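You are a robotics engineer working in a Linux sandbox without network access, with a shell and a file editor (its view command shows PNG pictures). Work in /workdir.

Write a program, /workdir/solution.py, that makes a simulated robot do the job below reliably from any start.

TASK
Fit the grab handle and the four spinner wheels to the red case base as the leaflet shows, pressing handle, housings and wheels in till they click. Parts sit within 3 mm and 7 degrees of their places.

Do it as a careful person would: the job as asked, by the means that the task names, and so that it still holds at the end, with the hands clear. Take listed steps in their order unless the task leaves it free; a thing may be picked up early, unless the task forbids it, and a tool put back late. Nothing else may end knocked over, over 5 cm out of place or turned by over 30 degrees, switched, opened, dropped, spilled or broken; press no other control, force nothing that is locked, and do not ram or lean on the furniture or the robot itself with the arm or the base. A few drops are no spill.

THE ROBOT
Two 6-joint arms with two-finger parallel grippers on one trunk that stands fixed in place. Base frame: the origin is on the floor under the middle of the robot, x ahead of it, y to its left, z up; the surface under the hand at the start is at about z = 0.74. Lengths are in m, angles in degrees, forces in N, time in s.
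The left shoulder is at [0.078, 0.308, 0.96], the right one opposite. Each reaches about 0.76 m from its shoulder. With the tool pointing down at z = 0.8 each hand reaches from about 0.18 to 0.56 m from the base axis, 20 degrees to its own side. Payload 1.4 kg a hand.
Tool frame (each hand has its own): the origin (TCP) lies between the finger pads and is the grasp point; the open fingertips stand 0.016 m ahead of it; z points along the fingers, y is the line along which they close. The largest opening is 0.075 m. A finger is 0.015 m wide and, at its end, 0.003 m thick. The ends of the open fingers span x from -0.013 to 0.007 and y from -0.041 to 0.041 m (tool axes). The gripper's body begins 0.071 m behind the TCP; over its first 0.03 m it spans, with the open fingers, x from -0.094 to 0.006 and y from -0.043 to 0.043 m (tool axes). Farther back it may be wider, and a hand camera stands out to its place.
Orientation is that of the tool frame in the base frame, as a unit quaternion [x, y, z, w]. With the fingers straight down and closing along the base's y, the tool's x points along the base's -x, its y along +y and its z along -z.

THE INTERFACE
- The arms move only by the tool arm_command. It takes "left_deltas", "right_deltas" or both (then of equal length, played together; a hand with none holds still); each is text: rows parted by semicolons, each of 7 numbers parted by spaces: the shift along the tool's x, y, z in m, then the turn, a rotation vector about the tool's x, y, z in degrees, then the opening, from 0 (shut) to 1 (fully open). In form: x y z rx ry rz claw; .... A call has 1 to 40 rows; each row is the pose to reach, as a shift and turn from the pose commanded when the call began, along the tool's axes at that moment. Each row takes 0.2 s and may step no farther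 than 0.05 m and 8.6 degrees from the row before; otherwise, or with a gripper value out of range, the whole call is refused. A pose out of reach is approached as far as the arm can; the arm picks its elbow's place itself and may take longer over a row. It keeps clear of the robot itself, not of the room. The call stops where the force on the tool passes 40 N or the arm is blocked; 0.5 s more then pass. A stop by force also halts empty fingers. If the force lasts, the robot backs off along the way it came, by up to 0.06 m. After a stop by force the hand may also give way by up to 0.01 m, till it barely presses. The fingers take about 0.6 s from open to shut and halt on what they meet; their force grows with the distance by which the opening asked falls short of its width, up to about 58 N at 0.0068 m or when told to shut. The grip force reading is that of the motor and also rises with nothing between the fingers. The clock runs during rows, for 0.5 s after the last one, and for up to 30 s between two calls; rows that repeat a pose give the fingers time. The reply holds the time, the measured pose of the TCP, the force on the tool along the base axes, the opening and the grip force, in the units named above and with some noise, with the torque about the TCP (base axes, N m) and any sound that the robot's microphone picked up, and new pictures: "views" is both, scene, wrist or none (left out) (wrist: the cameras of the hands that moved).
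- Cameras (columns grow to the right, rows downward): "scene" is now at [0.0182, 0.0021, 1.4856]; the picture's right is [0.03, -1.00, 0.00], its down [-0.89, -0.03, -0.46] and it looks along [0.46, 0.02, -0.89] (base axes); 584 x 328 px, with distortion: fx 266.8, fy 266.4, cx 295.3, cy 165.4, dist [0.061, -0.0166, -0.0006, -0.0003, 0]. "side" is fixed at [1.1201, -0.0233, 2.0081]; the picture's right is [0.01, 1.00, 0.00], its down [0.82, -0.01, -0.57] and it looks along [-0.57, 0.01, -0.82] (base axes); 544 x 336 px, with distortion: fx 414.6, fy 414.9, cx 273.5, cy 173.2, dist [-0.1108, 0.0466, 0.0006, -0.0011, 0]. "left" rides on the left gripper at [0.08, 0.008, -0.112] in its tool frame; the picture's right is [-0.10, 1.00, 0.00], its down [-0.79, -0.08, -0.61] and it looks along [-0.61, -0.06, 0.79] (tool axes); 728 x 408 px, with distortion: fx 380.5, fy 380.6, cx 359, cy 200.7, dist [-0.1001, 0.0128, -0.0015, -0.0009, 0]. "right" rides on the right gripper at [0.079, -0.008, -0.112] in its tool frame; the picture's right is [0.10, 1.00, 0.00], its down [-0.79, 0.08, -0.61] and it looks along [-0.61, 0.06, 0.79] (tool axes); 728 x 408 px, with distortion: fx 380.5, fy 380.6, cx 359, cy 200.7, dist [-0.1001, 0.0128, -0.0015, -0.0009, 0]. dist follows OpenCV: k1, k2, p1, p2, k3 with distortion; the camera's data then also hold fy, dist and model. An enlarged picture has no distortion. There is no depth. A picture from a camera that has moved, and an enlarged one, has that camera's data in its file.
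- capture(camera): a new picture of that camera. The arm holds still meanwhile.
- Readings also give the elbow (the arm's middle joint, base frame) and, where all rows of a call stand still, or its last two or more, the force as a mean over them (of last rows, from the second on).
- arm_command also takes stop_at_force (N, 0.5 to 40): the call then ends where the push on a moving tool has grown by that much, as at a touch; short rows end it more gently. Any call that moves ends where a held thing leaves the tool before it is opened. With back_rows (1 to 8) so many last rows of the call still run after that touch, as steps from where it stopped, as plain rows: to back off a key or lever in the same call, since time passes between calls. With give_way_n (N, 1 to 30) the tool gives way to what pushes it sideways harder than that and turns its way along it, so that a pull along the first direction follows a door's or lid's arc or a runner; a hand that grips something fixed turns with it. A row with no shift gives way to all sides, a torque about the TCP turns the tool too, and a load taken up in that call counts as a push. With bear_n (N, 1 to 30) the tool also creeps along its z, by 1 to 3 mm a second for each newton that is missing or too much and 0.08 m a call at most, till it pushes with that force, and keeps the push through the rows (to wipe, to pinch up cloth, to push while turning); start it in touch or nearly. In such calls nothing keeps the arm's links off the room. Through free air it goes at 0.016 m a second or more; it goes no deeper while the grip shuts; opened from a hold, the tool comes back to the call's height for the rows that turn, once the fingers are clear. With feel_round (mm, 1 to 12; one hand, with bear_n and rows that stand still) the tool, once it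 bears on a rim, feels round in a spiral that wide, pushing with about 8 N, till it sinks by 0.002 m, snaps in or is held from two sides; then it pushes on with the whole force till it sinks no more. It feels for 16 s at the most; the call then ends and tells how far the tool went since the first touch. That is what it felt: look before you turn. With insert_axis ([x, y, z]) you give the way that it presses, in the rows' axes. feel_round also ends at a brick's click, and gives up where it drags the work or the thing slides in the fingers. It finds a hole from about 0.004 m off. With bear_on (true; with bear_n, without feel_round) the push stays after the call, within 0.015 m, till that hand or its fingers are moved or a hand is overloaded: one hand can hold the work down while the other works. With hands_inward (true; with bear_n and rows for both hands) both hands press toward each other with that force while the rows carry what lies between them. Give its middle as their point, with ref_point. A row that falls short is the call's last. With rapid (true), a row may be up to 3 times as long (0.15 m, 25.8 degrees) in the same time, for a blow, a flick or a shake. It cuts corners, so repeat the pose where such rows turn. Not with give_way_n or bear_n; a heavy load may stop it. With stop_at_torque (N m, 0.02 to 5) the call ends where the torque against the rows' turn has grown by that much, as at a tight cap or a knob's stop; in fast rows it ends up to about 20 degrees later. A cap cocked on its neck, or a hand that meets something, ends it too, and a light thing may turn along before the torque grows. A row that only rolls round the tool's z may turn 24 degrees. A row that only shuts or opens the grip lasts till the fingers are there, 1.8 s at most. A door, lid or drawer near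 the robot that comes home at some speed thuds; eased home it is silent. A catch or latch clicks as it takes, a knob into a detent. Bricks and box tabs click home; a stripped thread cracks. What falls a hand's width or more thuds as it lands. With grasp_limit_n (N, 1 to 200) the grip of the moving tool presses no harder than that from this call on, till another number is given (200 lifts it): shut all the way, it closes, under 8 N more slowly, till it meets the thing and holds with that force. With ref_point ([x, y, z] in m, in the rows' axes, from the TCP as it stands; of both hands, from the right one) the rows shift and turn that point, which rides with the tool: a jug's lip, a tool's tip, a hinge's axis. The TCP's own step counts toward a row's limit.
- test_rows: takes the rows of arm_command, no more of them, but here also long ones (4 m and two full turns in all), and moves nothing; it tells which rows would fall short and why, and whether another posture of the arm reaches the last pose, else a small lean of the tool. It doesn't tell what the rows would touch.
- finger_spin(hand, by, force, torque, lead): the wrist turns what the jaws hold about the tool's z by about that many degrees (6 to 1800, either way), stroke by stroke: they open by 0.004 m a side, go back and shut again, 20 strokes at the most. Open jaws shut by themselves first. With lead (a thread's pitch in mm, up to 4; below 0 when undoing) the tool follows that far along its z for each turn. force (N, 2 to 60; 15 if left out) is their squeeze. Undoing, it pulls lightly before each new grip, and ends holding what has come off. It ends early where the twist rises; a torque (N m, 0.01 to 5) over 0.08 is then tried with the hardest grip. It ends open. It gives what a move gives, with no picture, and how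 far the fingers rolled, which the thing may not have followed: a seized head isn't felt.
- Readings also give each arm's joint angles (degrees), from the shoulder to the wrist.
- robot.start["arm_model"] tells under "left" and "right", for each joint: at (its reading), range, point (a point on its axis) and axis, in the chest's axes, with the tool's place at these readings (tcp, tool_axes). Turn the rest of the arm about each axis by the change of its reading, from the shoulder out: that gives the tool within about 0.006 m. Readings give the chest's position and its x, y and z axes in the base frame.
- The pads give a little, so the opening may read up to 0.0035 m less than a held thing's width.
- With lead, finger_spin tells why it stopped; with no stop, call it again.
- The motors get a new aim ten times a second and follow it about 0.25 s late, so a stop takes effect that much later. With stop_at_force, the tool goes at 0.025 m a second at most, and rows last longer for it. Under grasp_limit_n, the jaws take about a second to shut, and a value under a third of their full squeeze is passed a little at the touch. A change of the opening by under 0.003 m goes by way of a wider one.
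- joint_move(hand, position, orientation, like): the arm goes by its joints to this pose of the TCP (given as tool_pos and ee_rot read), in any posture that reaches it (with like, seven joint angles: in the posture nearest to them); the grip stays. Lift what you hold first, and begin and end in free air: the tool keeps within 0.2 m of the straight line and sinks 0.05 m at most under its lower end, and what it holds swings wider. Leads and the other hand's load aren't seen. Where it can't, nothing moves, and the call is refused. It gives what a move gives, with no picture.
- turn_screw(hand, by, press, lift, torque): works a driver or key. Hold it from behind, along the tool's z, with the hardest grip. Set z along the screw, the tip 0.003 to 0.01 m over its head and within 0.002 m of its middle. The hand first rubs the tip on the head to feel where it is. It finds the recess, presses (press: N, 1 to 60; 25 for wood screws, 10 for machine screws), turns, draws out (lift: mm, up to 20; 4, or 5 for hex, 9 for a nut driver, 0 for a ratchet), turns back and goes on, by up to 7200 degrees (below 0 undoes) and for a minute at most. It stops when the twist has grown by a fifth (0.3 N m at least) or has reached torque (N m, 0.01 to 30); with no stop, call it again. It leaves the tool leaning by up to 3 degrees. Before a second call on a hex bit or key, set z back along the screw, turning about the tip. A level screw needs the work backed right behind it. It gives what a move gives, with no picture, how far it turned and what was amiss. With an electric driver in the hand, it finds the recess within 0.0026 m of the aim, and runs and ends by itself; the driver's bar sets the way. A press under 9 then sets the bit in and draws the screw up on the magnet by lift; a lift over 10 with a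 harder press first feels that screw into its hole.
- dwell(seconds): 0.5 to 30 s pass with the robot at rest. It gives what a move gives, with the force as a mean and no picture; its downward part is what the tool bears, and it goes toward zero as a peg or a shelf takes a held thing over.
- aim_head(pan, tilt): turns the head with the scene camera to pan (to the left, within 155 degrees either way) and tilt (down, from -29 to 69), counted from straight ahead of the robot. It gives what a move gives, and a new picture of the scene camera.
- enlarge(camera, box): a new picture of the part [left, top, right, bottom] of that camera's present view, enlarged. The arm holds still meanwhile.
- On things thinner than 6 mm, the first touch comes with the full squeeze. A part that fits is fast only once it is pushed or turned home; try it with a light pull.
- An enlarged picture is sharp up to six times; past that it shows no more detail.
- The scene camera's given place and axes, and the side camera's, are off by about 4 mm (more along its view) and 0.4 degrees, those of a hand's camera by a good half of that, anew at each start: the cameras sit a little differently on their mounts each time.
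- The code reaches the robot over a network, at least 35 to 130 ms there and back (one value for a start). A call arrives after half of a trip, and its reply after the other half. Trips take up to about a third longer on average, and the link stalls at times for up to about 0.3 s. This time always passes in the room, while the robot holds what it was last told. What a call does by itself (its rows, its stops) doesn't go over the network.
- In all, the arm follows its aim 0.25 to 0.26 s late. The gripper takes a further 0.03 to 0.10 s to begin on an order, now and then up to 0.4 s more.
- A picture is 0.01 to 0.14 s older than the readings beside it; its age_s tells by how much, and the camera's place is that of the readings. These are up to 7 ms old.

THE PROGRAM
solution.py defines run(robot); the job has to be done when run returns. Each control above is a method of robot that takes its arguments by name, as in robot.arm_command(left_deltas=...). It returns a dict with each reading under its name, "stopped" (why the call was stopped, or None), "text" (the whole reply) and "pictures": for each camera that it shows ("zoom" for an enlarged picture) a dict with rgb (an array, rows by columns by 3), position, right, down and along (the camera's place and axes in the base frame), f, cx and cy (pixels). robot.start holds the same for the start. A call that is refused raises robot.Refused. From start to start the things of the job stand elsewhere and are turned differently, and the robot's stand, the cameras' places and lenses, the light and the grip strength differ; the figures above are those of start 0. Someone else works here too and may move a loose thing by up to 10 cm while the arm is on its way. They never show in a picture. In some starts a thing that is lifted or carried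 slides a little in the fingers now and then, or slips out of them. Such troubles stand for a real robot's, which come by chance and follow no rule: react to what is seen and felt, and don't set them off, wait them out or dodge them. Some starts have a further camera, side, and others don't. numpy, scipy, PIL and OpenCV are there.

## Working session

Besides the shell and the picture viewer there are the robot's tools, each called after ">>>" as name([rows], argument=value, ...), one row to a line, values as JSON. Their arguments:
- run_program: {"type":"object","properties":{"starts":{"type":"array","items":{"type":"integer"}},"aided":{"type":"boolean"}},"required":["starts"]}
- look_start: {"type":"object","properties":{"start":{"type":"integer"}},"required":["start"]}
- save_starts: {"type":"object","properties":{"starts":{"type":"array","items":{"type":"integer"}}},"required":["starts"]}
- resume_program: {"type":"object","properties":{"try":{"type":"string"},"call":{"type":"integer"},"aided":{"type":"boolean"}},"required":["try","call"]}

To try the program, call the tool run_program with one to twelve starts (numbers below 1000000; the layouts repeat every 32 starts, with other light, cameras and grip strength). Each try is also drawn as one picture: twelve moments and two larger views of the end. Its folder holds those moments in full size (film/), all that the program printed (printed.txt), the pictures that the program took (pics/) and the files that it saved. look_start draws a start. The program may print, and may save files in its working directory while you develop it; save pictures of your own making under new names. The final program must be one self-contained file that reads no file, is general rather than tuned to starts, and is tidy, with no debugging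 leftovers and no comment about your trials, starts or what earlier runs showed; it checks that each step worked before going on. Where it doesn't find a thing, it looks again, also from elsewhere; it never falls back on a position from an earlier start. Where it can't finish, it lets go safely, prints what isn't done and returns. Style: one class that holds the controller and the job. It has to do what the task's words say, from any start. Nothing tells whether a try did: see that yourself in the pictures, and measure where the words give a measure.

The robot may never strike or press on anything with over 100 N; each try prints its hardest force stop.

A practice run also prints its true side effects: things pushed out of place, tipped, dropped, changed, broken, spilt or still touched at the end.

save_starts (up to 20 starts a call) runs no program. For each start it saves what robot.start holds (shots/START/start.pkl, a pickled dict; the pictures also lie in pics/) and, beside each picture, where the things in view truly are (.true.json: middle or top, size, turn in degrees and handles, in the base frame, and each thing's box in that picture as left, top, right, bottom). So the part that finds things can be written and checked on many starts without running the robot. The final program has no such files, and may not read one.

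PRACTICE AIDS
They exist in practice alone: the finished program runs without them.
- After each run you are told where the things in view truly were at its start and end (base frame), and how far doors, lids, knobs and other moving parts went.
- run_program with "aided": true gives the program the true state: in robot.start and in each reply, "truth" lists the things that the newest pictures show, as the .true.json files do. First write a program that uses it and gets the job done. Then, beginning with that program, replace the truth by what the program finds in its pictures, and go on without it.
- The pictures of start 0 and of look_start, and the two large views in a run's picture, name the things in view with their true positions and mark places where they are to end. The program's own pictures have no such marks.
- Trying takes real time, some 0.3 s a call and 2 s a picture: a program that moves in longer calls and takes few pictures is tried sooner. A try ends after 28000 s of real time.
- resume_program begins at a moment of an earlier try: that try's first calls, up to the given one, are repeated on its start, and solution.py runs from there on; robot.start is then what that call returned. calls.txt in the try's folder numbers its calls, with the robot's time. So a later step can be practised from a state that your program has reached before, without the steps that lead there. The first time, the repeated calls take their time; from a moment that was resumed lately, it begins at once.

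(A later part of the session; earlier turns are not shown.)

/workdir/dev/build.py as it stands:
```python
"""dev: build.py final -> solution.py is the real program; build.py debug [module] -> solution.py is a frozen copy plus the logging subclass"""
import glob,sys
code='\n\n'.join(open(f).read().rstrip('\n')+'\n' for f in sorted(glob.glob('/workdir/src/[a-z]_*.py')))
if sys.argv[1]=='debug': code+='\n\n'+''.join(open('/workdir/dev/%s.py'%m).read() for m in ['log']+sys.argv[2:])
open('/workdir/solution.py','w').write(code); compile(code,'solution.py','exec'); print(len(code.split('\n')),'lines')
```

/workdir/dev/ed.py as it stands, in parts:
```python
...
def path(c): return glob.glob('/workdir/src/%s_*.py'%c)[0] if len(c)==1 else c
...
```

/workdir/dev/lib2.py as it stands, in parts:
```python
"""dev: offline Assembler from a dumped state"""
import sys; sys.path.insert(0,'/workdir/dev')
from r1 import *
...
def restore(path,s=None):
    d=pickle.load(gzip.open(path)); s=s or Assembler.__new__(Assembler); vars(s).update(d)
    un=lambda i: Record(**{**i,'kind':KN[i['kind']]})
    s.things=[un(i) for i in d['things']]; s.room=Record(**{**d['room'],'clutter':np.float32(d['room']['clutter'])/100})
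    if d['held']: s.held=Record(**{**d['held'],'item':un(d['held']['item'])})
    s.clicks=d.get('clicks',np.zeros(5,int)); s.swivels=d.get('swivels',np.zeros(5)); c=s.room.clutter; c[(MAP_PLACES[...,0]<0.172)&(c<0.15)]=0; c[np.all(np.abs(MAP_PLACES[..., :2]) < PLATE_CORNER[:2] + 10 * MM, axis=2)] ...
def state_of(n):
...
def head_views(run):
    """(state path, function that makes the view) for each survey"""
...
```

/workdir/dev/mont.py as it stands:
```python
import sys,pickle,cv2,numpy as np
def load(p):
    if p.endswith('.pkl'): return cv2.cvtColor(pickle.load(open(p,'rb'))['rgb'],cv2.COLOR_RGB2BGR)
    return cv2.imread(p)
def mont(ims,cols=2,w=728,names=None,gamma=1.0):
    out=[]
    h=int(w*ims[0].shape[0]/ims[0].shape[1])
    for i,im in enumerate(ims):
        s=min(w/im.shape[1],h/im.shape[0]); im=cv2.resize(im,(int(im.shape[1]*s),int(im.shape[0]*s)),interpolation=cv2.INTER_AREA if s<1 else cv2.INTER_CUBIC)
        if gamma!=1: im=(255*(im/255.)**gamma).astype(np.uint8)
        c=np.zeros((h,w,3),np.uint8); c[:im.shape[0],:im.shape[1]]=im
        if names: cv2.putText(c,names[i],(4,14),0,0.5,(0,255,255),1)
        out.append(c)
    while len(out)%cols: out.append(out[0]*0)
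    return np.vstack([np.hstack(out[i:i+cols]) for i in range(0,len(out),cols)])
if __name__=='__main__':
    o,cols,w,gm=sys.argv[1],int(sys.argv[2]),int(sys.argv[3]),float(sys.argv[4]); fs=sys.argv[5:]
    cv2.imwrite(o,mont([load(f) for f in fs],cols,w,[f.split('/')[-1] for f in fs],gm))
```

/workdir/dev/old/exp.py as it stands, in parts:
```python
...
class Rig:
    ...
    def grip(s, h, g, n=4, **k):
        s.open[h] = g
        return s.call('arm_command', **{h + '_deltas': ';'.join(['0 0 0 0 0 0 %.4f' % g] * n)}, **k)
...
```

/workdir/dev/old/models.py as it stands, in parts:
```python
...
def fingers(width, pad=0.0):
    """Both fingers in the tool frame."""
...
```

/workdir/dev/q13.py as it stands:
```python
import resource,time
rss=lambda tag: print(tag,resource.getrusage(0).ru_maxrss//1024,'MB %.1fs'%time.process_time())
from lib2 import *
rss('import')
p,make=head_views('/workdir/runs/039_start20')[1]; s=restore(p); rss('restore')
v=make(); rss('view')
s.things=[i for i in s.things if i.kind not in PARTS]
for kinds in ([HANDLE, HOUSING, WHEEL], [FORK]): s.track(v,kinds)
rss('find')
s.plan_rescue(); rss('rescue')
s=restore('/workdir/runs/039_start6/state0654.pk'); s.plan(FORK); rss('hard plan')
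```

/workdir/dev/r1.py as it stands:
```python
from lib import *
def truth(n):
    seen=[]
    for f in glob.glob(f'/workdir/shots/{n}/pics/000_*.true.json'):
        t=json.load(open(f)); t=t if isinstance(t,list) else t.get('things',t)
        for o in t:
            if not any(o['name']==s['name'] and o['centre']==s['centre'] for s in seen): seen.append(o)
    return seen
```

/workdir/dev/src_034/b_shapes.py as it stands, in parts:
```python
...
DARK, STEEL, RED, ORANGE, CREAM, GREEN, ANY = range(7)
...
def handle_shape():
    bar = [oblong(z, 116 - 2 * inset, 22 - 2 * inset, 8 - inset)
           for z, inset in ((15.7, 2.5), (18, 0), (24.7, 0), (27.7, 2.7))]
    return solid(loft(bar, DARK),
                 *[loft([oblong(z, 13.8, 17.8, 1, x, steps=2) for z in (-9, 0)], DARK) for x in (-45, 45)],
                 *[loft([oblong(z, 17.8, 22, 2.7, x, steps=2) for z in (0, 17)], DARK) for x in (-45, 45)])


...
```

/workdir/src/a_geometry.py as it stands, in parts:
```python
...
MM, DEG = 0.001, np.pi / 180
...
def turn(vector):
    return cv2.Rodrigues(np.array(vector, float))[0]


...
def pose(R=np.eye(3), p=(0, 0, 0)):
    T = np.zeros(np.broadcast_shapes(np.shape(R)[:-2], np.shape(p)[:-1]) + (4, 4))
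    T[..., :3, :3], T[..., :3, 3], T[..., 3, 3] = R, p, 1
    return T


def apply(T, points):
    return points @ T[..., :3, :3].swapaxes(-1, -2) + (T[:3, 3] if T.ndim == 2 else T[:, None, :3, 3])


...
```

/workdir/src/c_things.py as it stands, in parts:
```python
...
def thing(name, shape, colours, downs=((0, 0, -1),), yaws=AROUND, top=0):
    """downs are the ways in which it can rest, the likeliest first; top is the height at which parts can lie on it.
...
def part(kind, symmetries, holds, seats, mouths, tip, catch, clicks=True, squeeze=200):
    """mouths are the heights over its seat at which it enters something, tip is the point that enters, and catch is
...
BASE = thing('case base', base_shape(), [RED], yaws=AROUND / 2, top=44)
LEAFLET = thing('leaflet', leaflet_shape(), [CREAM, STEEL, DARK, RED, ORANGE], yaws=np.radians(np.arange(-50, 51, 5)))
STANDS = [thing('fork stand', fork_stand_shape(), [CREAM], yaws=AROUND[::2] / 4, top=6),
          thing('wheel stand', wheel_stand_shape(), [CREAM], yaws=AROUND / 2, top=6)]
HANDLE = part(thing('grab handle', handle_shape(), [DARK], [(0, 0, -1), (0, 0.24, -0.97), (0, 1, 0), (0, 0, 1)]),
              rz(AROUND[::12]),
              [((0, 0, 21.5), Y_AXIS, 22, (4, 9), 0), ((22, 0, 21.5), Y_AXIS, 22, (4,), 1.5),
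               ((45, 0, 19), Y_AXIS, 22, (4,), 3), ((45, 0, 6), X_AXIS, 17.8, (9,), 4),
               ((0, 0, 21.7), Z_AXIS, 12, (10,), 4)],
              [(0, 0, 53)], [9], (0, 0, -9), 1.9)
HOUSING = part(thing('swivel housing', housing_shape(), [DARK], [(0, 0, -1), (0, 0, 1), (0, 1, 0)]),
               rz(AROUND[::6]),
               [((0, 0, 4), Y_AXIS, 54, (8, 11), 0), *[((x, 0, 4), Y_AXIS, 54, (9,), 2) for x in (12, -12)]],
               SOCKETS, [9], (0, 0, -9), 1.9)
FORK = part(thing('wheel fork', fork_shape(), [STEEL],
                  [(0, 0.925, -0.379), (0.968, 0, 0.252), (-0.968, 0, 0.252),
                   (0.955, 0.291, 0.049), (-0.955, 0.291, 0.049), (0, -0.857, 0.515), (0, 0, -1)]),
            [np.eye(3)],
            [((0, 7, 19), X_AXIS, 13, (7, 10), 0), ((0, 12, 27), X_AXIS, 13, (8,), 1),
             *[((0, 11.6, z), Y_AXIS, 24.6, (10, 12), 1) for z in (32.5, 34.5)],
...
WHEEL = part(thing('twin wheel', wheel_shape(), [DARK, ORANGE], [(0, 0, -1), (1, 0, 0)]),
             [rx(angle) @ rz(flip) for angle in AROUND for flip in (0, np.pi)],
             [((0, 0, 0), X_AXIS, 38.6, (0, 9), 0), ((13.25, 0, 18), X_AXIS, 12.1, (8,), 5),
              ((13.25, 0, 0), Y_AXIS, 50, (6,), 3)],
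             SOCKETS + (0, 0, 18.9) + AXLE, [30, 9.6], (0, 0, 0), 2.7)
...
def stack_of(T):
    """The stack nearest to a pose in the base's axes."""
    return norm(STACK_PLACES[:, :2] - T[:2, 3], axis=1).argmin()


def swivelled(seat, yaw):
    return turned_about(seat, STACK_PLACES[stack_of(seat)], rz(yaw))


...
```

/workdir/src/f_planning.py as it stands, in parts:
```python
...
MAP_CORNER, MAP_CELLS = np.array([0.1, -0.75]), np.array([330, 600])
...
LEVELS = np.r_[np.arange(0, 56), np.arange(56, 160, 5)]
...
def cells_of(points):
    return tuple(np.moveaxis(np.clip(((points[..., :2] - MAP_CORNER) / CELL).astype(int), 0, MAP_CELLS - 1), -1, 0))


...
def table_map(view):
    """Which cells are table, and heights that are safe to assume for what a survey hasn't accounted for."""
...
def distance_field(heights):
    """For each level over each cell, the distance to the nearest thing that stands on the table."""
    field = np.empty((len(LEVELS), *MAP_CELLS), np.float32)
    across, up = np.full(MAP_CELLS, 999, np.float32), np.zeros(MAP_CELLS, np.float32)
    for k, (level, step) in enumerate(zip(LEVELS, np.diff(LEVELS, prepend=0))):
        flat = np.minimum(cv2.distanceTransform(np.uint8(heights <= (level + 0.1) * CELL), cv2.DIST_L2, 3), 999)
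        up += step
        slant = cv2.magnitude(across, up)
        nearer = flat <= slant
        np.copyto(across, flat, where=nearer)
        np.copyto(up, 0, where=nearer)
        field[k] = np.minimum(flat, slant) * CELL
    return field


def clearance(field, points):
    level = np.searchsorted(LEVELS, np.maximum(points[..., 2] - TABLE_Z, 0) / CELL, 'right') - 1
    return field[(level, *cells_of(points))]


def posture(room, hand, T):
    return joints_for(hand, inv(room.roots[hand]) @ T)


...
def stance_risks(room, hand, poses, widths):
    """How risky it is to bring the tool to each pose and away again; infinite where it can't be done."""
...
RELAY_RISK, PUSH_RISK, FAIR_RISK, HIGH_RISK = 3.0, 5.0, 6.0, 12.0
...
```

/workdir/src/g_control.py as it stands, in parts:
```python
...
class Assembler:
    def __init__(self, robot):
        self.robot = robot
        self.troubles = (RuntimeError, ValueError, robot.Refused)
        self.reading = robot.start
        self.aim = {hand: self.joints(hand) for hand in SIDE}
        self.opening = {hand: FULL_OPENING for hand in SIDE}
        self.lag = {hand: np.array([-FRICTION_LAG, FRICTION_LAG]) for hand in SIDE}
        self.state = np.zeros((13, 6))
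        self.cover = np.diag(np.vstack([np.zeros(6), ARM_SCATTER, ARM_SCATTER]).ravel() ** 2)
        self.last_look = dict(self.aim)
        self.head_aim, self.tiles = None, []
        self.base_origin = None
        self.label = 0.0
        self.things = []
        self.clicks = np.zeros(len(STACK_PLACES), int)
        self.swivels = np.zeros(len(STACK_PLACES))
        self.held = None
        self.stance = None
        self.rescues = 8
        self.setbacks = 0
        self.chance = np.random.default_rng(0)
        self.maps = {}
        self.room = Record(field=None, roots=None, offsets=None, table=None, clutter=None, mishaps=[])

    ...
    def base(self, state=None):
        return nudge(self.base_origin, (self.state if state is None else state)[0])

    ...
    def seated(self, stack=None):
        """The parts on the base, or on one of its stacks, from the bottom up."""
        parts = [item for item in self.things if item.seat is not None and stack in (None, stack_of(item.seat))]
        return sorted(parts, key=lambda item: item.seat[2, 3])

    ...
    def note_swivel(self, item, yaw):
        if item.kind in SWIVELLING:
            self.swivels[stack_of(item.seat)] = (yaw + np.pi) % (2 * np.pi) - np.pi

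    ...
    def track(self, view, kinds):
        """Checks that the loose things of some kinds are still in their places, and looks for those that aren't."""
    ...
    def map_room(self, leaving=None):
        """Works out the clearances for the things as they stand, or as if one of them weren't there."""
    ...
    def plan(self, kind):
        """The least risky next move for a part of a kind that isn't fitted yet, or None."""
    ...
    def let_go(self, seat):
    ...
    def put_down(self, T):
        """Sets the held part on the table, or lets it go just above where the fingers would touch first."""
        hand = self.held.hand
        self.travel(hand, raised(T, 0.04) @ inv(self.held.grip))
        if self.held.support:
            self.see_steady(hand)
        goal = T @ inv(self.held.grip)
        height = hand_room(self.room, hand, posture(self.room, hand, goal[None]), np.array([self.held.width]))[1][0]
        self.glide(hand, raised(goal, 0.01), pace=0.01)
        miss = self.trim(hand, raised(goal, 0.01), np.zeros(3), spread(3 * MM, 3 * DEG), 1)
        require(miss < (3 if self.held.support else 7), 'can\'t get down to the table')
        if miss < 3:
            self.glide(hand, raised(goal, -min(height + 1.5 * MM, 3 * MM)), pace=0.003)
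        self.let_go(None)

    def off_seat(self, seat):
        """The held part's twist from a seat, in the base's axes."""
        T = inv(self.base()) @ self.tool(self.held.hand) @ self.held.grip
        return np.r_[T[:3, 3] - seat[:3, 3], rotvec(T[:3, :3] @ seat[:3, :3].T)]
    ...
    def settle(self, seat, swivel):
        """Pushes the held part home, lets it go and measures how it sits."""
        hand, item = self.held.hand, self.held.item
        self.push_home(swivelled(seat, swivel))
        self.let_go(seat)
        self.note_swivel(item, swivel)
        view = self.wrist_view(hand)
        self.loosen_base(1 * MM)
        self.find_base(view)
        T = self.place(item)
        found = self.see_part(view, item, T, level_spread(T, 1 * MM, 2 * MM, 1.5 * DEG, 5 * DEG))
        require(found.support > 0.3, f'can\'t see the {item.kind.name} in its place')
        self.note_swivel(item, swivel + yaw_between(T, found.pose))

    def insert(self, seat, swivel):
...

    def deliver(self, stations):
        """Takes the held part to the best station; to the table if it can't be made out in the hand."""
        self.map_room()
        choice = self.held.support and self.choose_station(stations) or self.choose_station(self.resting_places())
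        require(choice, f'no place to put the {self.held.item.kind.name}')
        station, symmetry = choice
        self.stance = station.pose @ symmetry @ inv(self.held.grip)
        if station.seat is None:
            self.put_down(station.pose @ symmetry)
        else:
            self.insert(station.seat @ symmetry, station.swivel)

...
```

```bash
cd /workdir; sed -n 804p runs/039_start27/log.txt; cat > dev/q14.py <<'X'
from lib2 import *
s=restore('/workdir/runs/039_start27/state0990.pk'); p=s.plan(FORK); print(p.hand,p.risk,p.way_in,len(p.stations))
room=s.map_room(leaving=p.item); print([ (stack_of(i.seat),i.kind.name) for i in s.seated()])
P=np.array([st.pose for st in p.stations])
for name,dv in [('0',np.zeros(3))]+[('%s%+d'%(a,d),np.eye(3)[k]*d*DEG) for k,a in enumerate('xyz') for d in (-6,-3,3,6)]:
    g=p.grip@pose(turn(dv)); r=stance_risks(room,p.hand,P@g,np.full(len(P),0.0246))+[st.onward for st in p.stations]
    k=r.argmin(); q=posture(room,p.hand,P[k]@g); print(name,np.isfinite(r).sum(),'%.1f'%r[k],k,np.rint(q/DEG),P[k][:3,3])
X
cd dev; ls ../runs/039_start27/state09*; python3 q14.py; cd ../runs/039_start27;  python3 ../../dev/mont.py /tmp/m.png 2 640 1 w210.jpg w211.jpg
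```

```text
   held 0.41 n151 [ 1.6  1.3 -1.6  4.7  1.4  3. ] | 0.56 n134 [ 0.2  1.4 -0.3  2.1 -0.3 -0. ]
../runs/039_start27/state0915.pk
../runs/039_start27/state0939.pk
../runs/039_start27/state0964.pk
../runs/039_start27/state0990.pk
right 12.499448179589189 3.1884020168489045 24
[(np.int64(4), 'grab handle'), (np.int64(3), 'swivel housing'), (np.int64(2), 'swivel housing'), (np.int64(0), 'swivel housing'), (np.int64(1), 'swivel housing'), (np.int64(1), 'wheel fork'), (np.int64(2), 'wheel fork'), (np.int64(3), 'wheel fork')]
0 1 8.0 1 [18. 63. 66. 51. 61. 90.] [0.47 0.01 0.81]
x-6 1 8.2 1 [ 18.  56.  81.  31.  60. 100.] [0.47 0.01 0.81]
x-3 1 8.0 1 [18. 59. 74. 41. 60. 95.] [0.47 0.01 0.81]
x+3 1 10.6 1 [18. 67. 57. 62. 60. 85.] [0.47 0.01 0.81]
x+6 1 5.3 0 [ 18.  53.  86.  27.  60. 109.] [0.47 0.01 0.81]
y-6 1 6.6 1 [18. 60. 66. 52. 55. 91.] [0.47 0.01 0.81]
y-3 1 6.8 1 [18. 62. 66. 52. 58. 90.] [0.47 0.01 0.81]
y+3 1 9.2 1 [17. 64. 66. 51. 64. 89.] [0.47 0.01 0.81]
y+6 1 10.5 1 [17. 65. 66. 50. 67. 89.] [0.47 0.01 0.81]
z-6 1 8.0 1 [18. 64. 64. 52. 61. 84.] [0.47 0.01 0.81]
z-3 1 8.0 1 [18. 63. 65. 52. 61. 87.] [0.47 0.01 0.81]
z+3 1 8.0 1 [18. 62. 67. 51. 61. 93.] [0.47 0.01 0.81]
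z+6 1 8.0 1 [18. 62. 68. 50. 61. 96.] [0.47 0.01 0.81]
```

View /tmp/m.png

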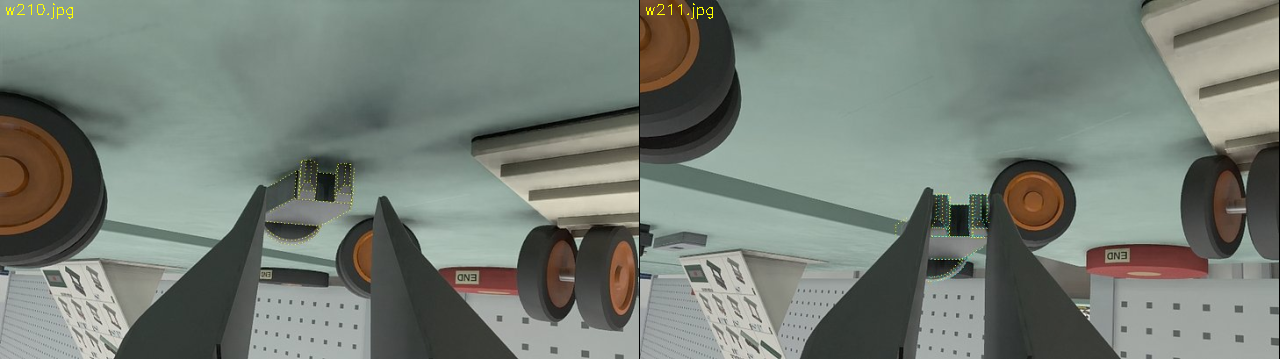

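```bash
cd /workdir; cat > /tmp/e.py <<'X'
import sys; sys.path.insert(0,'/workdir/dev'); from ed import *
sub('f',"field = np.empty((len(LEVELS), *MAP_CELLS), np.float32)","field = np.empty((len(LEVELS), *MAP_CELLS), np.float16)")
sub('f',"    return field[(level, *cells_of(points))]","    return np.float32(field[(level, *cells_of(points))])")
sub('c',"""HANDLE = part(thing('grab handle', handle_shape(), [DARK], [(0, 0, -1), (0, 0.24, -0.97), (0, 1, 0), (0, 0, 1)]),
""","""HANDLE = part(thing('grab handle', handle_shape(), [DARK],
                    [(0, 0, -1), (0, 0.24, -0.97), (0, 1, 0), (0, 0, 1), (0.975, 0, -0.22)]),
""")
sub('g',"""        self.setbacks = 0
        self.chance""","""        self.setbacks = 0
        self.detours = 0
        self.chance""")
sub('g','''        """Sets the held part on the table, or lets it go just above where the fingers would touch first."""
''','''        """Sets the held part on the table, or lets it go just above where the fingers would touch first.

        After a few such detours in a row the stance counts as a mishap, so that the job doesn't go round in circles.
        """
''')
sub('g','''        self.let_go(None)

''','''        self.let_go(None)
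        self.detours += 1
        self.room.mishaps += [goal] * max(self.detours - 3, 0)

''')
sub('g','''        self.let_go(seat)
        self.note_swivel(item, swivel)
''','''        self.let_go(seat)
        self.note_swivel(item, swivel)
        self.detours = 0
''')
sub('g','''    def deliver(self, stations):
        """Takes the held part to the best station; to the table if it can't be made out in the hand."""
        self.map_room()
''','''    def between_swivels(self, stations):
        """Stations a little to either side of those on a seat, for a fork that has turned in the fingers."""
        return [Record(pose=self.base() @ swivelled(station.seat, swivel), seat=station.seat, swivel=swivel,
                       final=False, onward=station.onward + RELAY_RISK)
                for station in stations if station.seat is not None and self.held.item.kind is FORK
                for swivel in station.swivel + np.radians([-5, 5])]

    def deliver(self, stations):
        """Takes the held part to the best station; to the table if it can't be made out in the hand."""
        self.map_room()
        stations = stations + self.between_swivels(stations)
''')
sub('/workdir/dev/lib2.py',"s.setbacks=d.get('setbacks',0);","s.setbacks=d.get('setbacks',0); s.detours=d.get('detours',0);")
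X
python3 /tmp/e.py; cd dev; python3 q13.py; cat > q15.py <<'X'
from lib2 import *
import time
p,make=head_views('/workdir/runs/039_start20')[6]; print(p); s=restore(p); v=make()
for kinds in ([BASE],[LEAFLET], STANDS, [HANDLE, HOUSING, WHEEL], [FORK]): s.track(v,kinds)
for i in s.things:
    if i.kind is HANDLE: print(i.pose,i.quality,apply(i.pose,HANDLE.middle))
s.room.table,s.room.clutter=table_map(v); s.maps={}; s.map_room(); p=s.plan(HANDLE); print(p and (p.action.__name__,p.hand,p.risk,p.way_in))
X
python3 q15.py
```

```text
import 109 MB 1.2s
restore 157 MB 1.6s
view 260 MB 2.1s
find 260 MB 20.7s
rescue 395 MB 41.5s
hard plan 482 MB 105.9s
/workdir/runs/039_start20/state0135.pk
[[ 0.22  0.1   0.97  0.37]
 [-0.03  1.   -0.09 -0.15]
 [-0.98 -0.    0.22  0.79]
 [ 0.    0.    0.    1.  ]] 0.4839831508811117 [ 0.38 -0.16  0.79]
('carry', 'right', np.float64(14.204839444307979), np.float64(13.124823546903329))
```

```bash
cd /workdir; rm -rf runs/0[0-2]*_start*/pics/*.png 2>/dev/null; mkdir -p dev/src_041; cp src/*.py dev/src_041/; python3 dev/build.py debug dropper
```

```text
2238 lines
```

>>> run_program(starts=[1,2,4,3,8,10,13,22])

```text
start 1: the program ran to its end; ended at 2229 s after 1270 calls; force stops 0; side effects: cb housing2 on the floor; picture: runs/041_start1/film.png
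truly, at the start (base frame, m): red case base middle [0.455, 0.08, 0.767], turned -90.0 degrees; wheel fork middle [0.394, 0.429, 0.754], turned 84.0 degrees; wheel fork middle [0.537, 0.423, 0.756], turned -174.0 degrees; wheel fork middle [0.663, 0.348, 0.754], turned -3.0 degrees; wheel fork middle [0.387, 0.4, 0.754], turned -115.0 degrees; swivel housing middle [0.306, 0.197, 0.754], turned 78.0 degrees; twin wheel middle [0.498, -0.098, 0.765], turned -64.0 degrees; swivel housing middle [0.309, 0.298, 0.754], turned -86.0 degrees; twin wheel middle [0.353, -0.3, 0.765], turned -107.0 degrees; swivel housing middle [0.304, 0.11, 0.754], turned 156.0 degrees; twin wheel middle [0.364, -0.211, 0.765], turned 53.0 degrees; swivel housing middle [0.429, 0.312, 0.754], turned -29.0 degrees; twin wheel middle [0.646, -0.297, 0.765], turned -64.0 degrees; grab handle middle [0.284, -0.264, 0.758], turned -100.0 degrees; wheel stand middle [0.506, -0.195, 0.745], turned -87.0 degrees; fork stand middle [0.55, 0.355, 0.752], turned -90.0 degrees
truly, at the end (base frame, m): red case base middle [0.453, 0.08, 0.767], turned -90.0 degrees; wheel fork middle [0.394, 0.429, 0.754], turned 84.0 degrees; wheel fork middle [0.537, 0.423, 0.756], turned -174.0 degrees; wheel fork middle [0.663, 0.348, 0.754], turned -3.0 degrees; wheel fork middle [0.387, 0.4, 0.754], turned -115.0 degrees; swivel housing middle [0.51, -0.032, 0.798], turned 90.0 degrees; twin wheel middle [0.498, -0.099, 0.765], turned -64.0 degrees; swivel housing middle [0.396, 0.191, 0.798], turned -179.0 degrees; twin wheel middle [0.356, -0.301, 0.765], turned -108.0 degrees; swivel housing middle [0.344, 0.274, 0.014], turned 150.0 degrees; twin wheel middle [0.364, -0.211, 0.765], turned 53.0 degrees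; swivel housing middle [0.51, 0.192, 0.798], turned 0.0 degrees; twin wheel middle [0.646, -0.297, 0.765], turned -64.0 degrees; grab handle middle [0.453, 0.08, 0.803], turned -90.0 degrees
Setback: test drop
Setback: test drop
Setback: test drop
Setback: test drop
Setback: no swivel housing is in sight and within reach
Setback: the right arm stopped: out of reach
Setback: no swivel housing is in sight and within reach
Setback: no room to grip the swivel housing
Setback: the swivel housing isn't where it was
Setback: no room to grip the swivel housing
Setback: no room to grip the swivel housing
Setback: the swivel housing isn't where it was
Setback: no swivel housing is in sight and within reach
Setback: no swivel housing is in sight and within reach
Setback: the right arm stopped: out of reach
Setback: no swivel housing is in sight and within reach
Setback: no swivel housing is in sight and within reach
Setback: can't get at the swivel housing
Setback: no swivel housing is in sight and within reach
Setback: the swivel housing isn't where it was
Setback: no swivel housing is in sight and within reach
Setback: no swivel housing is in sight and within reach
Setback: no swivel housing is in sight and within reach
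Setback: no swivel housing is in sight and within reach
Setback: no swivel housing is in sight and within reach
Setback: no swivel housing is in sight and within reach
Not fitted: 1 x swivel housing, 4 x wheel fork, 4 x twin wheel

start 2: the program ran to its end; ended at 1205 s after 671 calls; force stops 0; side effects: cb grip on the floor; picture: runs/041_start2/film.png
truly, at the start (base frame, m): red case base middle [0.437, -0.068, 0.767], turned -92.0 degrees; wheel fork middle [0.504, 0.281, 0.754], turned 56.0 degrees; wheel fork middle [0.639, 0.206, 0.754], turned -178.0 degrees; wheel fork middle [0.558, 0.363, 0.754], turned -39.0 degrees; wheel fork middle [0.37, 0.17, 0.754], turned -34.0 degrees; swivel housing middle [0.384, 0.241, 0.754], turned 148.0 degrees; twin wheel middle [0.593, -0.413, 0.765], turned -19.0 degrees; swivel housing middle [0.269, 0.19, 0.754], turned -61.0 degrees; twin wheel middle [0.273, -0.486, 0.765], turned 130.0 degrees; swivel housing middle [0.447, 0.378, 0.754], turned -43.0 degrees; twin wheel middle [0.26, -0.308, 0.765], turned 90.0 degrees; swivel housing middle [0.282, 0.03, 0.754], turned 3.0 degrees; twin wheel middle [0.384, -0.266, 0.768], turned 140.0 degrees; grab handle middle [0.437, -0.521, 0.758], turned 52.0 degrees; fork stand middle [0.5, 0.205, 0.752], turned -90.0 degrees; wheel stand middle [0.475, -0.35, 0.745], turned -90.0 degrees
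truly, at the end (base frame, m): red case base middle [0.437, -0.068, 0.767], turned -92.0 degrees; wheel fork middle [0.504, 0.281, 0.754], turned 56.0 degrees; wheel fork middle [0.639, 0.206, 0.754], turned -178.0 degrees; wheel fork middle [0.558, 0.363, 0.754], turned -39.0 degrees; wheel fork middle [0.37, 0.17, 0.754], turned -34.0 degrees; swivel housing middle [0.384, 0.241, 0.754], turned 148.0 degrees; twin wheel middle [0.376, -0.477, 0.765], turned 0.0 degrees; swivel housing middle [0.269, 0.19, 0.754], turned -61.0 degrees; twin wheel middle [0.273, -0.486, 0.765], turned 130.0 degrees; swivel housing middle [0.447, 0.378, 0.754], turned -43.0 degrees; twin wheel middle [0.26, -0.308, 0.765], turned 90.0 degrees; swivel housing middle [0.282, 0.03, 0.754], turned 3.0 degrees; twin wheel middle [0.384, -0.266, 0.768], turned 140.0 degrees; grab handle middle [0.235, -1.617, 0.011], turned 74.0 degrees
Setback: test drop
Setback: test drop
Setback: the right arm stopped: out of reach
Setback: no grab handle is in sight and within reach
Setback: the grab handle isn't where it was
Setback: the grab handle isn't where it was
Setback: no grab handle is in sight and within reach
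Setback: no grab handle is in sight and within reach
Setback: no grab handle is in sight and within reach
Setback: no grab handle is in sight and within reach
Setback: no grab handle is in sight and within reach
Setback: the grab handle isn't where it was
Setback: no grab handle is in sight and within reach
Setback: no grab handle is in sight and within reach
Setback: no grab handle is in sight and within reach
Not fitted: 1 x grab handle, 4 x swivel housing, 4 x wheel fork, 4 x twin wheel

start 4: the program ran to its end; ended at 1130 s after 841 calls; force stops 0; side effects: none; picture: runs/041_start4/film.png
truly, at the start (base frame, m): red case base middle [0.46, 0.012, 0.767], turned -88.0 degrees; wheel fork middle [0.602, 0.375, 0.756], turned 146.0 degrees; wheel fork middle [0.489, 0.266, 0.754], turned 32.0 degrees; wheel fork middle [0.477, 0.496, 0.754], turned 66.0 degrees; wheel fork middle [0.631, 0.125, 0.754], turned -107.0 degrees; swivel housing middle [0.427, 0.315, 0.754], turned 179.0 degrees; twin wheel middle [0.439, -0.345, 0.765], turned 46.0 degrees; swivel housing middle [0.313, 0.428, 0.754], turned -174.0 degrees; twin wheel middle [0.518, -0.44, 0.765], turned 62.0 degrees; swivel housing middle [0.341, 0.255, 0.754], turned 123.0 degrees; twin wheel middle [0.374, -0.232, 0.765], turned 153.0 degrees; swivel housing middle [0.435, 0.418, 0.754], turned -122.0 degrees; twin wheel middle [0.605, -0.038, 0.765], turned -105.0 degrees; grab handle middle [0.306, -0.122, 0.758], turned -81.0 degrees; wheel stand middle [0.525, -0.25, 0.745], turned -90.0 degrees; fork stand middle [0.567, 0.31, 0.752], turned -92.0 degrees
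truly, at the end (base frame, m): red case base middle [0.46, 0.011, 0.766], turned -89.0 degrees; wheel fork middle [0.519, 0.124, 0.823], turned -88.0 degrees; wheel fork middle [0.405, 0.122, 0.823], turned -88.0 degrees; wheel fork middle [0.525, -0.099, 0.823], turned -88.0 degrees; wheel fork middle [0.41, -0.102, 0.823], turned -88.0 degrees; swivel housing middle [0.401, 0.122, 0.798], turned 1.0 degrees; twin wheel middle [0.419, -0.102, 0.844], turned 92.0 degrees; swivel housing middle [0.515, 0.124, 0.798], turned 1.0 degrees; twin wheel middle [0.533, -0.099, 0.844], turned 91.0 degrees; swivel housing middle [0.406, -0.102, 0.798], turned 1.0 degrees; twin wheel middle [0.413, 0.122, 0.844], turned -88.0 degrees; swivel housing middle [0.52, -0.1, 0.798], turned 92.0 degrees; twin wheel middle [0.527, 0.124, 0.844], turned 92.0 degrees; grab handle middle [0.46, 0.011, 0.803], turned -89.0 degrees
Setback: test drop
Setback: test drop
Setback: test drop
Setback: test drop
Setback: test drop
Setback: the wheel fork isn't where it was
Setback: test drop
Setback: the wheel fork isn't where it was
Setback: the twin wheel isn't where it was
All parts are fitted.

start 3: the program ran to its end; ended at 1769 s after 1309 calls; force stops 0; side effects: none; picture: runs/041_start3/film.png
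truly, at the start (base frame, m): red case base middle [0.398, -0.012, 0.767], turned 87.0 degrees; wheel fork middle [0.222, 0.149, 0.753], turned -56.0 degrees; wheel fork middle [0.565, 0.299, 0.754], turned 7.0 degrees; wheel fork middle [0.434, 0.344, 0.754], turned 132.0 degrees; wheel fork middle [0.282, 0.429, 0.754], turned 4.0 degrees; swivel housing middle [0.232, 0.08, 0.754], turned 82.0 degrees; twin wheel middle [0.317, -0.231, 0.765], turned -101.0 degrees; swivel housing middle [0.242, 0.287, 0.754], turned 49.0 degrees; twin wheel middle [0.603, -0.328, 0.765], turned 62.0 degrees; swivel housing middle [0.599, 0.352, 0.754], turned 126.0 degrees; twin wheel middle [0.203, -0.047, 0.765], turned -103.0 degrees; swivel housing middle [0.335, 0.302, 0.754], turned 78.0 degrees; twin wheel middle [0.417, -0.449, 0.765], turned 12.0 degrees; grab handle middle [0.253, -0.334, 0.758], turned 164.0 degrees; wheel stand middle [0.425, -0.3, 0.745], turned -90.0 degrees; fork stand middle [0.45, 0.255, 0.752], turned -90.0 degrees
truly, at the end (base frame, m): red case base middle [0.41, -0.012, 0.766], turned 86.0 degrees; wheel fork middle [0.356, 0.105, 0.823], turned 86.0 degrees; wheel fork middle [0.34, -0.119, 0.823], turned 86.0 degrees; wheel fork middle [0.47, 0.096, 0.823], turned 85.0 degrees; wheel fork middle [0.453, -0.127, 0.823], turned 86.0 degrees; swivel housing middle [0.345, -0.119, 0.798], turned -4.0 degrees; twin wheel middle [0.445, -0.127, 0.844], turned -95.0 degrees; swivel housing middle [0.475, 0.096, 0.798], turned 175.0 degrees; twin wheel middle [0.332, -0.118, 0.844], turned 86.0 degrees; swivel housing middle [0.458, -0.127, 0.798], turned 86.0 degrees; twin wheel middle [0.348, 0.105, 0.844], turned 86.0 degrees; swivel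 housing middle [0.361, 0.104, 0.798], turned -94.0 degrees; twin wheel middle [0.462, 0.097, 0.844], turned 85.0 degrees; grab handle middle [0.41, -0.012, 0.803], turned -94.0 degrees
Setback: the twin wheel isn't where it was
Setback: test drop
Setback: missed the grab handle
Setback: missed the grab handle
Setback: can't get at the grab handle
Setback: the grab handle isn't where it was
Setback: missed the grab handle
Setback: the grab handle isn't where it was
Setback: the grab handle isn't where it was
Setback: test drop
Setback: no room to grip the grab handle
Setback: no room to grip the grab handle
Setback: test drop
Setback: the base isn't where it was
Setback: test drop
Setback: the left arm stopped: stopped in row 4 (left hand): the held thing left the tool; the commanded pose is now the measured one
Setback: test drop
Setback: test drop
Setback: can't get at the wheel fork
Setback: the wheel fork slid in the fingers
All parts are fitted.

start 8: the program ran to its end; ended at 1147 s after 895 calls; force stops 0; side effects: none; picture: runs/041_start8/film.png
truly, at the start (base frame, m): red case base middle [0.405, 0.022, 0.767], turned -89.0 degrees; wheel fork middle [0.365, 0.214, 0.754], turned 173.0 degrees; wheel fork middle [0.544, 0.107, 0.753], turned -146.0 degrees; wheel fork middle [0.529, 0.429, 0.754], turned 58.0 degrees; wheel fork middle [0.338, 0.51, 0.754], turned -35.0 degrees; swivel housing middle [0.253, 0.335, 0.754], turned 106.0 degrees; twin wheel middle [0.635, -0.167, 0.765], turned 85.0 degrees; swivel housing middle [0.384, 0.414, 0.754], turned 174.0 degrees; twin wheel middle [0.312, -0.383, 0.765], turned 42.0 degrees; swivel housing middle [0.298, 0.229, 0.754], turned -85.0 degrees; twin wheel middle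 [0.319, -0.178, 0.765], turned -59.0 degrees; swivel housing middle [0.368, 0.318, 0.754], turned 74.0 degrees; twin wheel middle [0.321, -0.296, 0.765], turned 10.0 degrees; grab handle middle [0.419, -0.41, 0.758], turned -165.0 degrees; wheel stand middle [0.475, -0.25, 0.745], turned -90.0 degrees; fork stand middle [0.5, 0.305, 0.752], turned -90.0 degrees
truly, at the end (base frame, m): red case base middle [0.402, 0.024, 0.766], turned -90.0 degrees; wheel fork middle [0.349, 0.136, 0.823], turned -90.0 degrees; wheel fork middle [0.349, -0.088, 0.823], turned -90.0 degrees; wheel fork middle [0.463, 0.136, 0.823], turned -91.0 degrees; wheel fork middle [0.463, -0.088, 0.823], turned -89.0 degrees; swivel housing middle [0.459, 0.136, 0.798], turned 0.0 degrees; twin wheel middle [0.358, 0.136, 0.844], turned 90.0 degrees; swivel housing middle [0.459, -0.088, 0.798], turned 180.0 degrees; twin wheel middle [0.358, -0.088, 0.844], turned 90.0 degrees; swivel housing middle [0.345, 0.136, 0.798], turned -180.0 degrees; twin wheel middle [0.472, -0.088, 0.844], turned -89.0 degrees; swivel housing middle [0.345, -0.088, 0.798], turned -90.0 degrees; twin wheel middle [0.472, 0.136, 0.844], turned -90.0 degrees; grab handle middle [0.402, 0.024, 0.803], turned -90.0 degrees
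Setback: test drop
Setback: test drop
Setback: no free way for the right arm
Setback: test drop
Setback: test drop
Setback: test drop
Setback: test drop
Setback: missed the wheel fork
Setback: can't get at the wheel fork
Setback: test drop
All parts are fitted.

start 10: the program ran to its end; ended at 1741 s after 1294 calls; force stops 0; side effects: none; picture: runs/041_start10/film.png
truly, at the start (base frame, m): red case base middle [0.538, 0.09, 0.767], turned -92.0 degrees; wheel fork middle [0.386, 0.342, 0.754], turned 84.0 degrees; wheel fork middle [0.437, 0.354, 0.753], turned 155.0 degrees; wheel fork middle [0.365, 0.268, 0.754], turned 50.0 degrees; wheel fork middle [0.537, 0.42, 0.756], turned 8.0 degrees; swivel housing middle [0.379, 0.095, 0.754], turned 172.0 degrees; twin wheel middle [0.614, -0.31, 0.765], turned -171.0 degrees; swivel housing middle [0.416, 0.509, 0.754], turned 137.0 degrees; twin wheel middle [0.593, -0.364, 0.765], turned 116.0 degrees; swivel housing middle [0.657, 0.499, 0.754], turned 107.0 degrees; twin wheel middle [0.425, -0.176, 0.765], turned 8.0 degrees; swivel housing middle [0.53, 0.54, 0.754], turned 86.0 degrees; twin wheel middle [0.391, -0.074, 0.765], turned -158.0 degrees; grab handle middle [0.432, -0.28, 0.758], turned -104.0 degrees; wheel stand middle [0.576, -0.203, 0.745], turned -87.0 degrees; fork stand middle [0.548, 0.345, 0.752], turned -96.0 degrees
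truly, at the end (base frame, m): red case base middle [0.536, 0.09, 0.766], turned -92.0 degrees; wheel fork middle [0.602, 0.199, 0.823], turned -92.0 degrees; wheel fork middle [0.479, -0.02, 0.823], turned -93.0 degrees; wheel fork middle [0.488, 0.204, 0.823], turned -92.0 degrees; wheel fork middle [0.593, -0.025, 0.823], turned -93.0 degrees; swivel housing middle [0.597, 0.2, 0.798], turned -92.0 degrees; twin wheel middle [0.61, 0.199, 0.844], turned -92.0 degrees; swivel housing middle [0.475, -0.02, 0.798], turned 178.0 degrees; twin wheel middle [0.601, -0.025, 0.844], turned -93.0 degrees; swivel housing middle [0.483, 0.204, 0.798], turned -2.0 degrees; twin wheel middle [0.487, -0.021, 0.844], turned -93.0 degrees; swivel housing middle [0.589, -0.024, 0.798], turned 88.0 degrees; twin wheel middle [0.496, 0.204, 0.844], turned -92.0 degrees; grab handle middle [0.536, 0.09, 0.803], turned -93.0 degrees
Setback: test drop
Setback: test drop
Setback: no room to grip the grab handle
Setback: no room to grip the grab handle
Setback: no room to grip the grab handle
Setback: no room to grip the grab handle
Setback: test drop
Setback: test drop
Setback: test drop
Setback: test drop
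Setback: the wheel fork didn't go in
Setback: test drop
All parts are fitted.

start 13: the program ran to its end; ended at 1177 s after 870 calls; force stops 0; side effects: none; picture: runs/041_start13/film.png
truly, at the start (base frame, m): red case base middle [0.42, -0.006, 0.767], turned -84.0 degrees; wheel fork middle [0.643, 0.215, 0.753], turned -53.0 degrees; wheel fork middle [0.556, 0.079, 0.754], turned 108.0 degrees; wheel fork middle [0.758, 0.237, 0.754], turned 174.0 degrees; wheel fork middle [0.523, 0.36, 0.753], turned -59.0 degrees; swivel housing middle [0.312, 0.232, 0.754], turned -70.0 degrees; twin wheel middle [0.499, -0.451, 0.765], turned -112.0 degrees; swivel housing middle [0.414, 0.288, 0.754], turned 110.0 degrees; twin wheel middle [0.691, -0.344, 0.765], turned -92.0 degrees; swivel housing middle [0.434, 0.207, 0.754], turned -95.0 degrees; twin wheel middle [0.647, -0.434, 0.765], turned 145.0 degrees; swivel housing middle [0.399, 0.385, 0.754], turned -120.0 degrees; twin wheel middle [0.34, -0.351, 0.765], turned -47.0 degrees; grab handle middle [0.335, -0.235, 0.758], turned -40.0 degrees; wheel stand middle [0.525, -0.3, 0.745], turned -90.0 degrees; fork stand middle [0.543, 0.24, 0.752], turned -88.0 degrees
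truly, at the end (base frame, m): red case base middle [0.419, -0.006, 0.766], turned -84.0 degrees; wheel fork middle [0.378, -0.123, 0.823], turned -85.0 degrees; wheel fork middle [0.492, -0.111, 0.823], turned -84.0 degrees; wheel fork middle [0.355, 0.1, 0.823], turned -85.0 degrees; wheel fork middle [0.469, 0.111, 0.823], turned -85.0 degrees; swivel housing middle [0.374, -0.123, 0.798], turned -84.0 degrees; twin wheel middle [0.477, 0.112, 0.844], turned -84.0 degrees; swivel housing middle [0.351, 0.1, 0.798], turned -174.0 degrees; twin wheel middle [0.5, -0.11, 0.844], turned -84.0 degrees; swivel housing middle [0.487, -0.111, 0.798], turned 95.0 degrees; twin wheel middle [0.387, -0.122, 0.844], turned -84.0 degrees; swivel housing middle [0.465, 0.111, 0.798], turned -174.0 degrees; twin wheel middle [0.364, 0.101, 0.844], turned 95.0 degrees; grab handle middle [0.419, -0.006, 0.803], turned 96.0 degrees
Setback: the grab handle isn't where it was
Setback: test drop
Setback: test drop
Setback: test drop
Setback: test drop
Setback: test drop
Setback: test drop
Setback: test drop
All parts are fitted.

start 22: the program ran to its end; ended at 1805 s after 1220 calls; force stops 0; side effects: none; picture: runs/041_start22/film.png
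truly, at the start (base frame, m): red case base middle [0.356, 0.164, 0.767], turned -1.0 degrees; wheel fork middle [0.451, 0.55, 0.754], turned -107.0 degrees; wheel fork middle [0.654, 0.372, 0.754], turned -42.0 degrees; wheel fork middle [0.466, 0.479, 0.753], turned 144.0 degrees; wheel fork middle [0.446, 0.315, 0.769], turned 61.0 degrees; swivel housing middle [0.226, 0.374, 0.754], turned -82.0 degrees; twin wheel middle [0.284, -0.112, 0.765], turned -19.0 degrees; swivel housing middle [0.214, 0.475, 0.754], turned 150.0 degrees; twin wheel middle [0.275, 0.013, 0.765], turned 92.0 degrees; swivel housing middle [0.323, 0.358, 0.754], turned -42.0 degrees; twin wheel middle [0.268, -0.325, 0.765], turned 35.0 degrees; swivel housing middle [0.327, 0.496, 0.754], turned 70.0 degrees; twin wheel middle [0.384, -0.187, 0.773], turned -77.0 degrees; grab handle middle [0.45, -0.015, 0.758], turned -169.0 degrees; fork stand middle [0.45, 0.355, 0.752], turned -90.0 degrees; wheel stand middle [0.425, -0.2, 0.745], turned -90.0 degrees
truly, at the end (base frame, m): red case base middle [0.356, 0.163, 0.766], turned -1.0 degrees; wheel fork middle [0.467, 0.109, 0.823], turned -1.0 degrees; wheel fork middle [0.244, 0.227, 0.823], turned -1.0 degrees; wheel fork middle [0.468, 0.223, 0.823], turned -1.0 degrees; wheel fork middle [0.243, 0.112, 0.823], turned 0.0 degrees; swivel housing middle [0.467, 0.104, 0.798], turned -1.0 degrees; twin wheel middle [0.468, 0.231, 0.844], turned 179.0 degrees; swivel housing middle [0.245, 0.222, 0.798], turned 89.0 degrees; twin wheel middle [0.467, 0.117, 0.844], turned -1.0 degrees; swivel housing middle [0.468, 0.218, 0.798], turned 179.0 degrees; twin wheel middle [0.243, 0.121, 0.844], turned 180.0 degrees; swivel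 housing middle [0.243, 0.108, 0.798], turned -91.0 degrees; twin wheel middle [0.244, 0.235, 0.844], turned -1.0 degrees; grab handle middle [0.356, 0.163, 0.803], turned 179.0 degrees
Setback: test drop
Setback: test drop
Setback: the grab handle isn't where it was
Setback: can't get at the grab handle
Setback: the grab handle didn't click
Setback: test drop
Setback: test drop
Setback: the swivel housing is held up on its way in
Setback: the swivel housing is held up on its way in
Setback: the swivel housing is held up on its way in
Setback: the swivel housing isn't where it was
Setback: the swivel housing isn't where it was
Setback: the swivel housing isn't where it was
Setback: the swivel housing isn't where it was
Setback: the swivel housing isn't where it was
Setback: the swivel housing isn't where it was
Setback: the swivel housing isn't where it was
Setback: the swivel housing isn't where it was
Setback: test drop
Setback: test drop
Setback: can't get at the wheel fork
Setback: can't get at the wheel fork
Setback: can't get at the wheel fork
Setback: test drop
Setback: the twin wheel didn't click
All parts are fitted.
```

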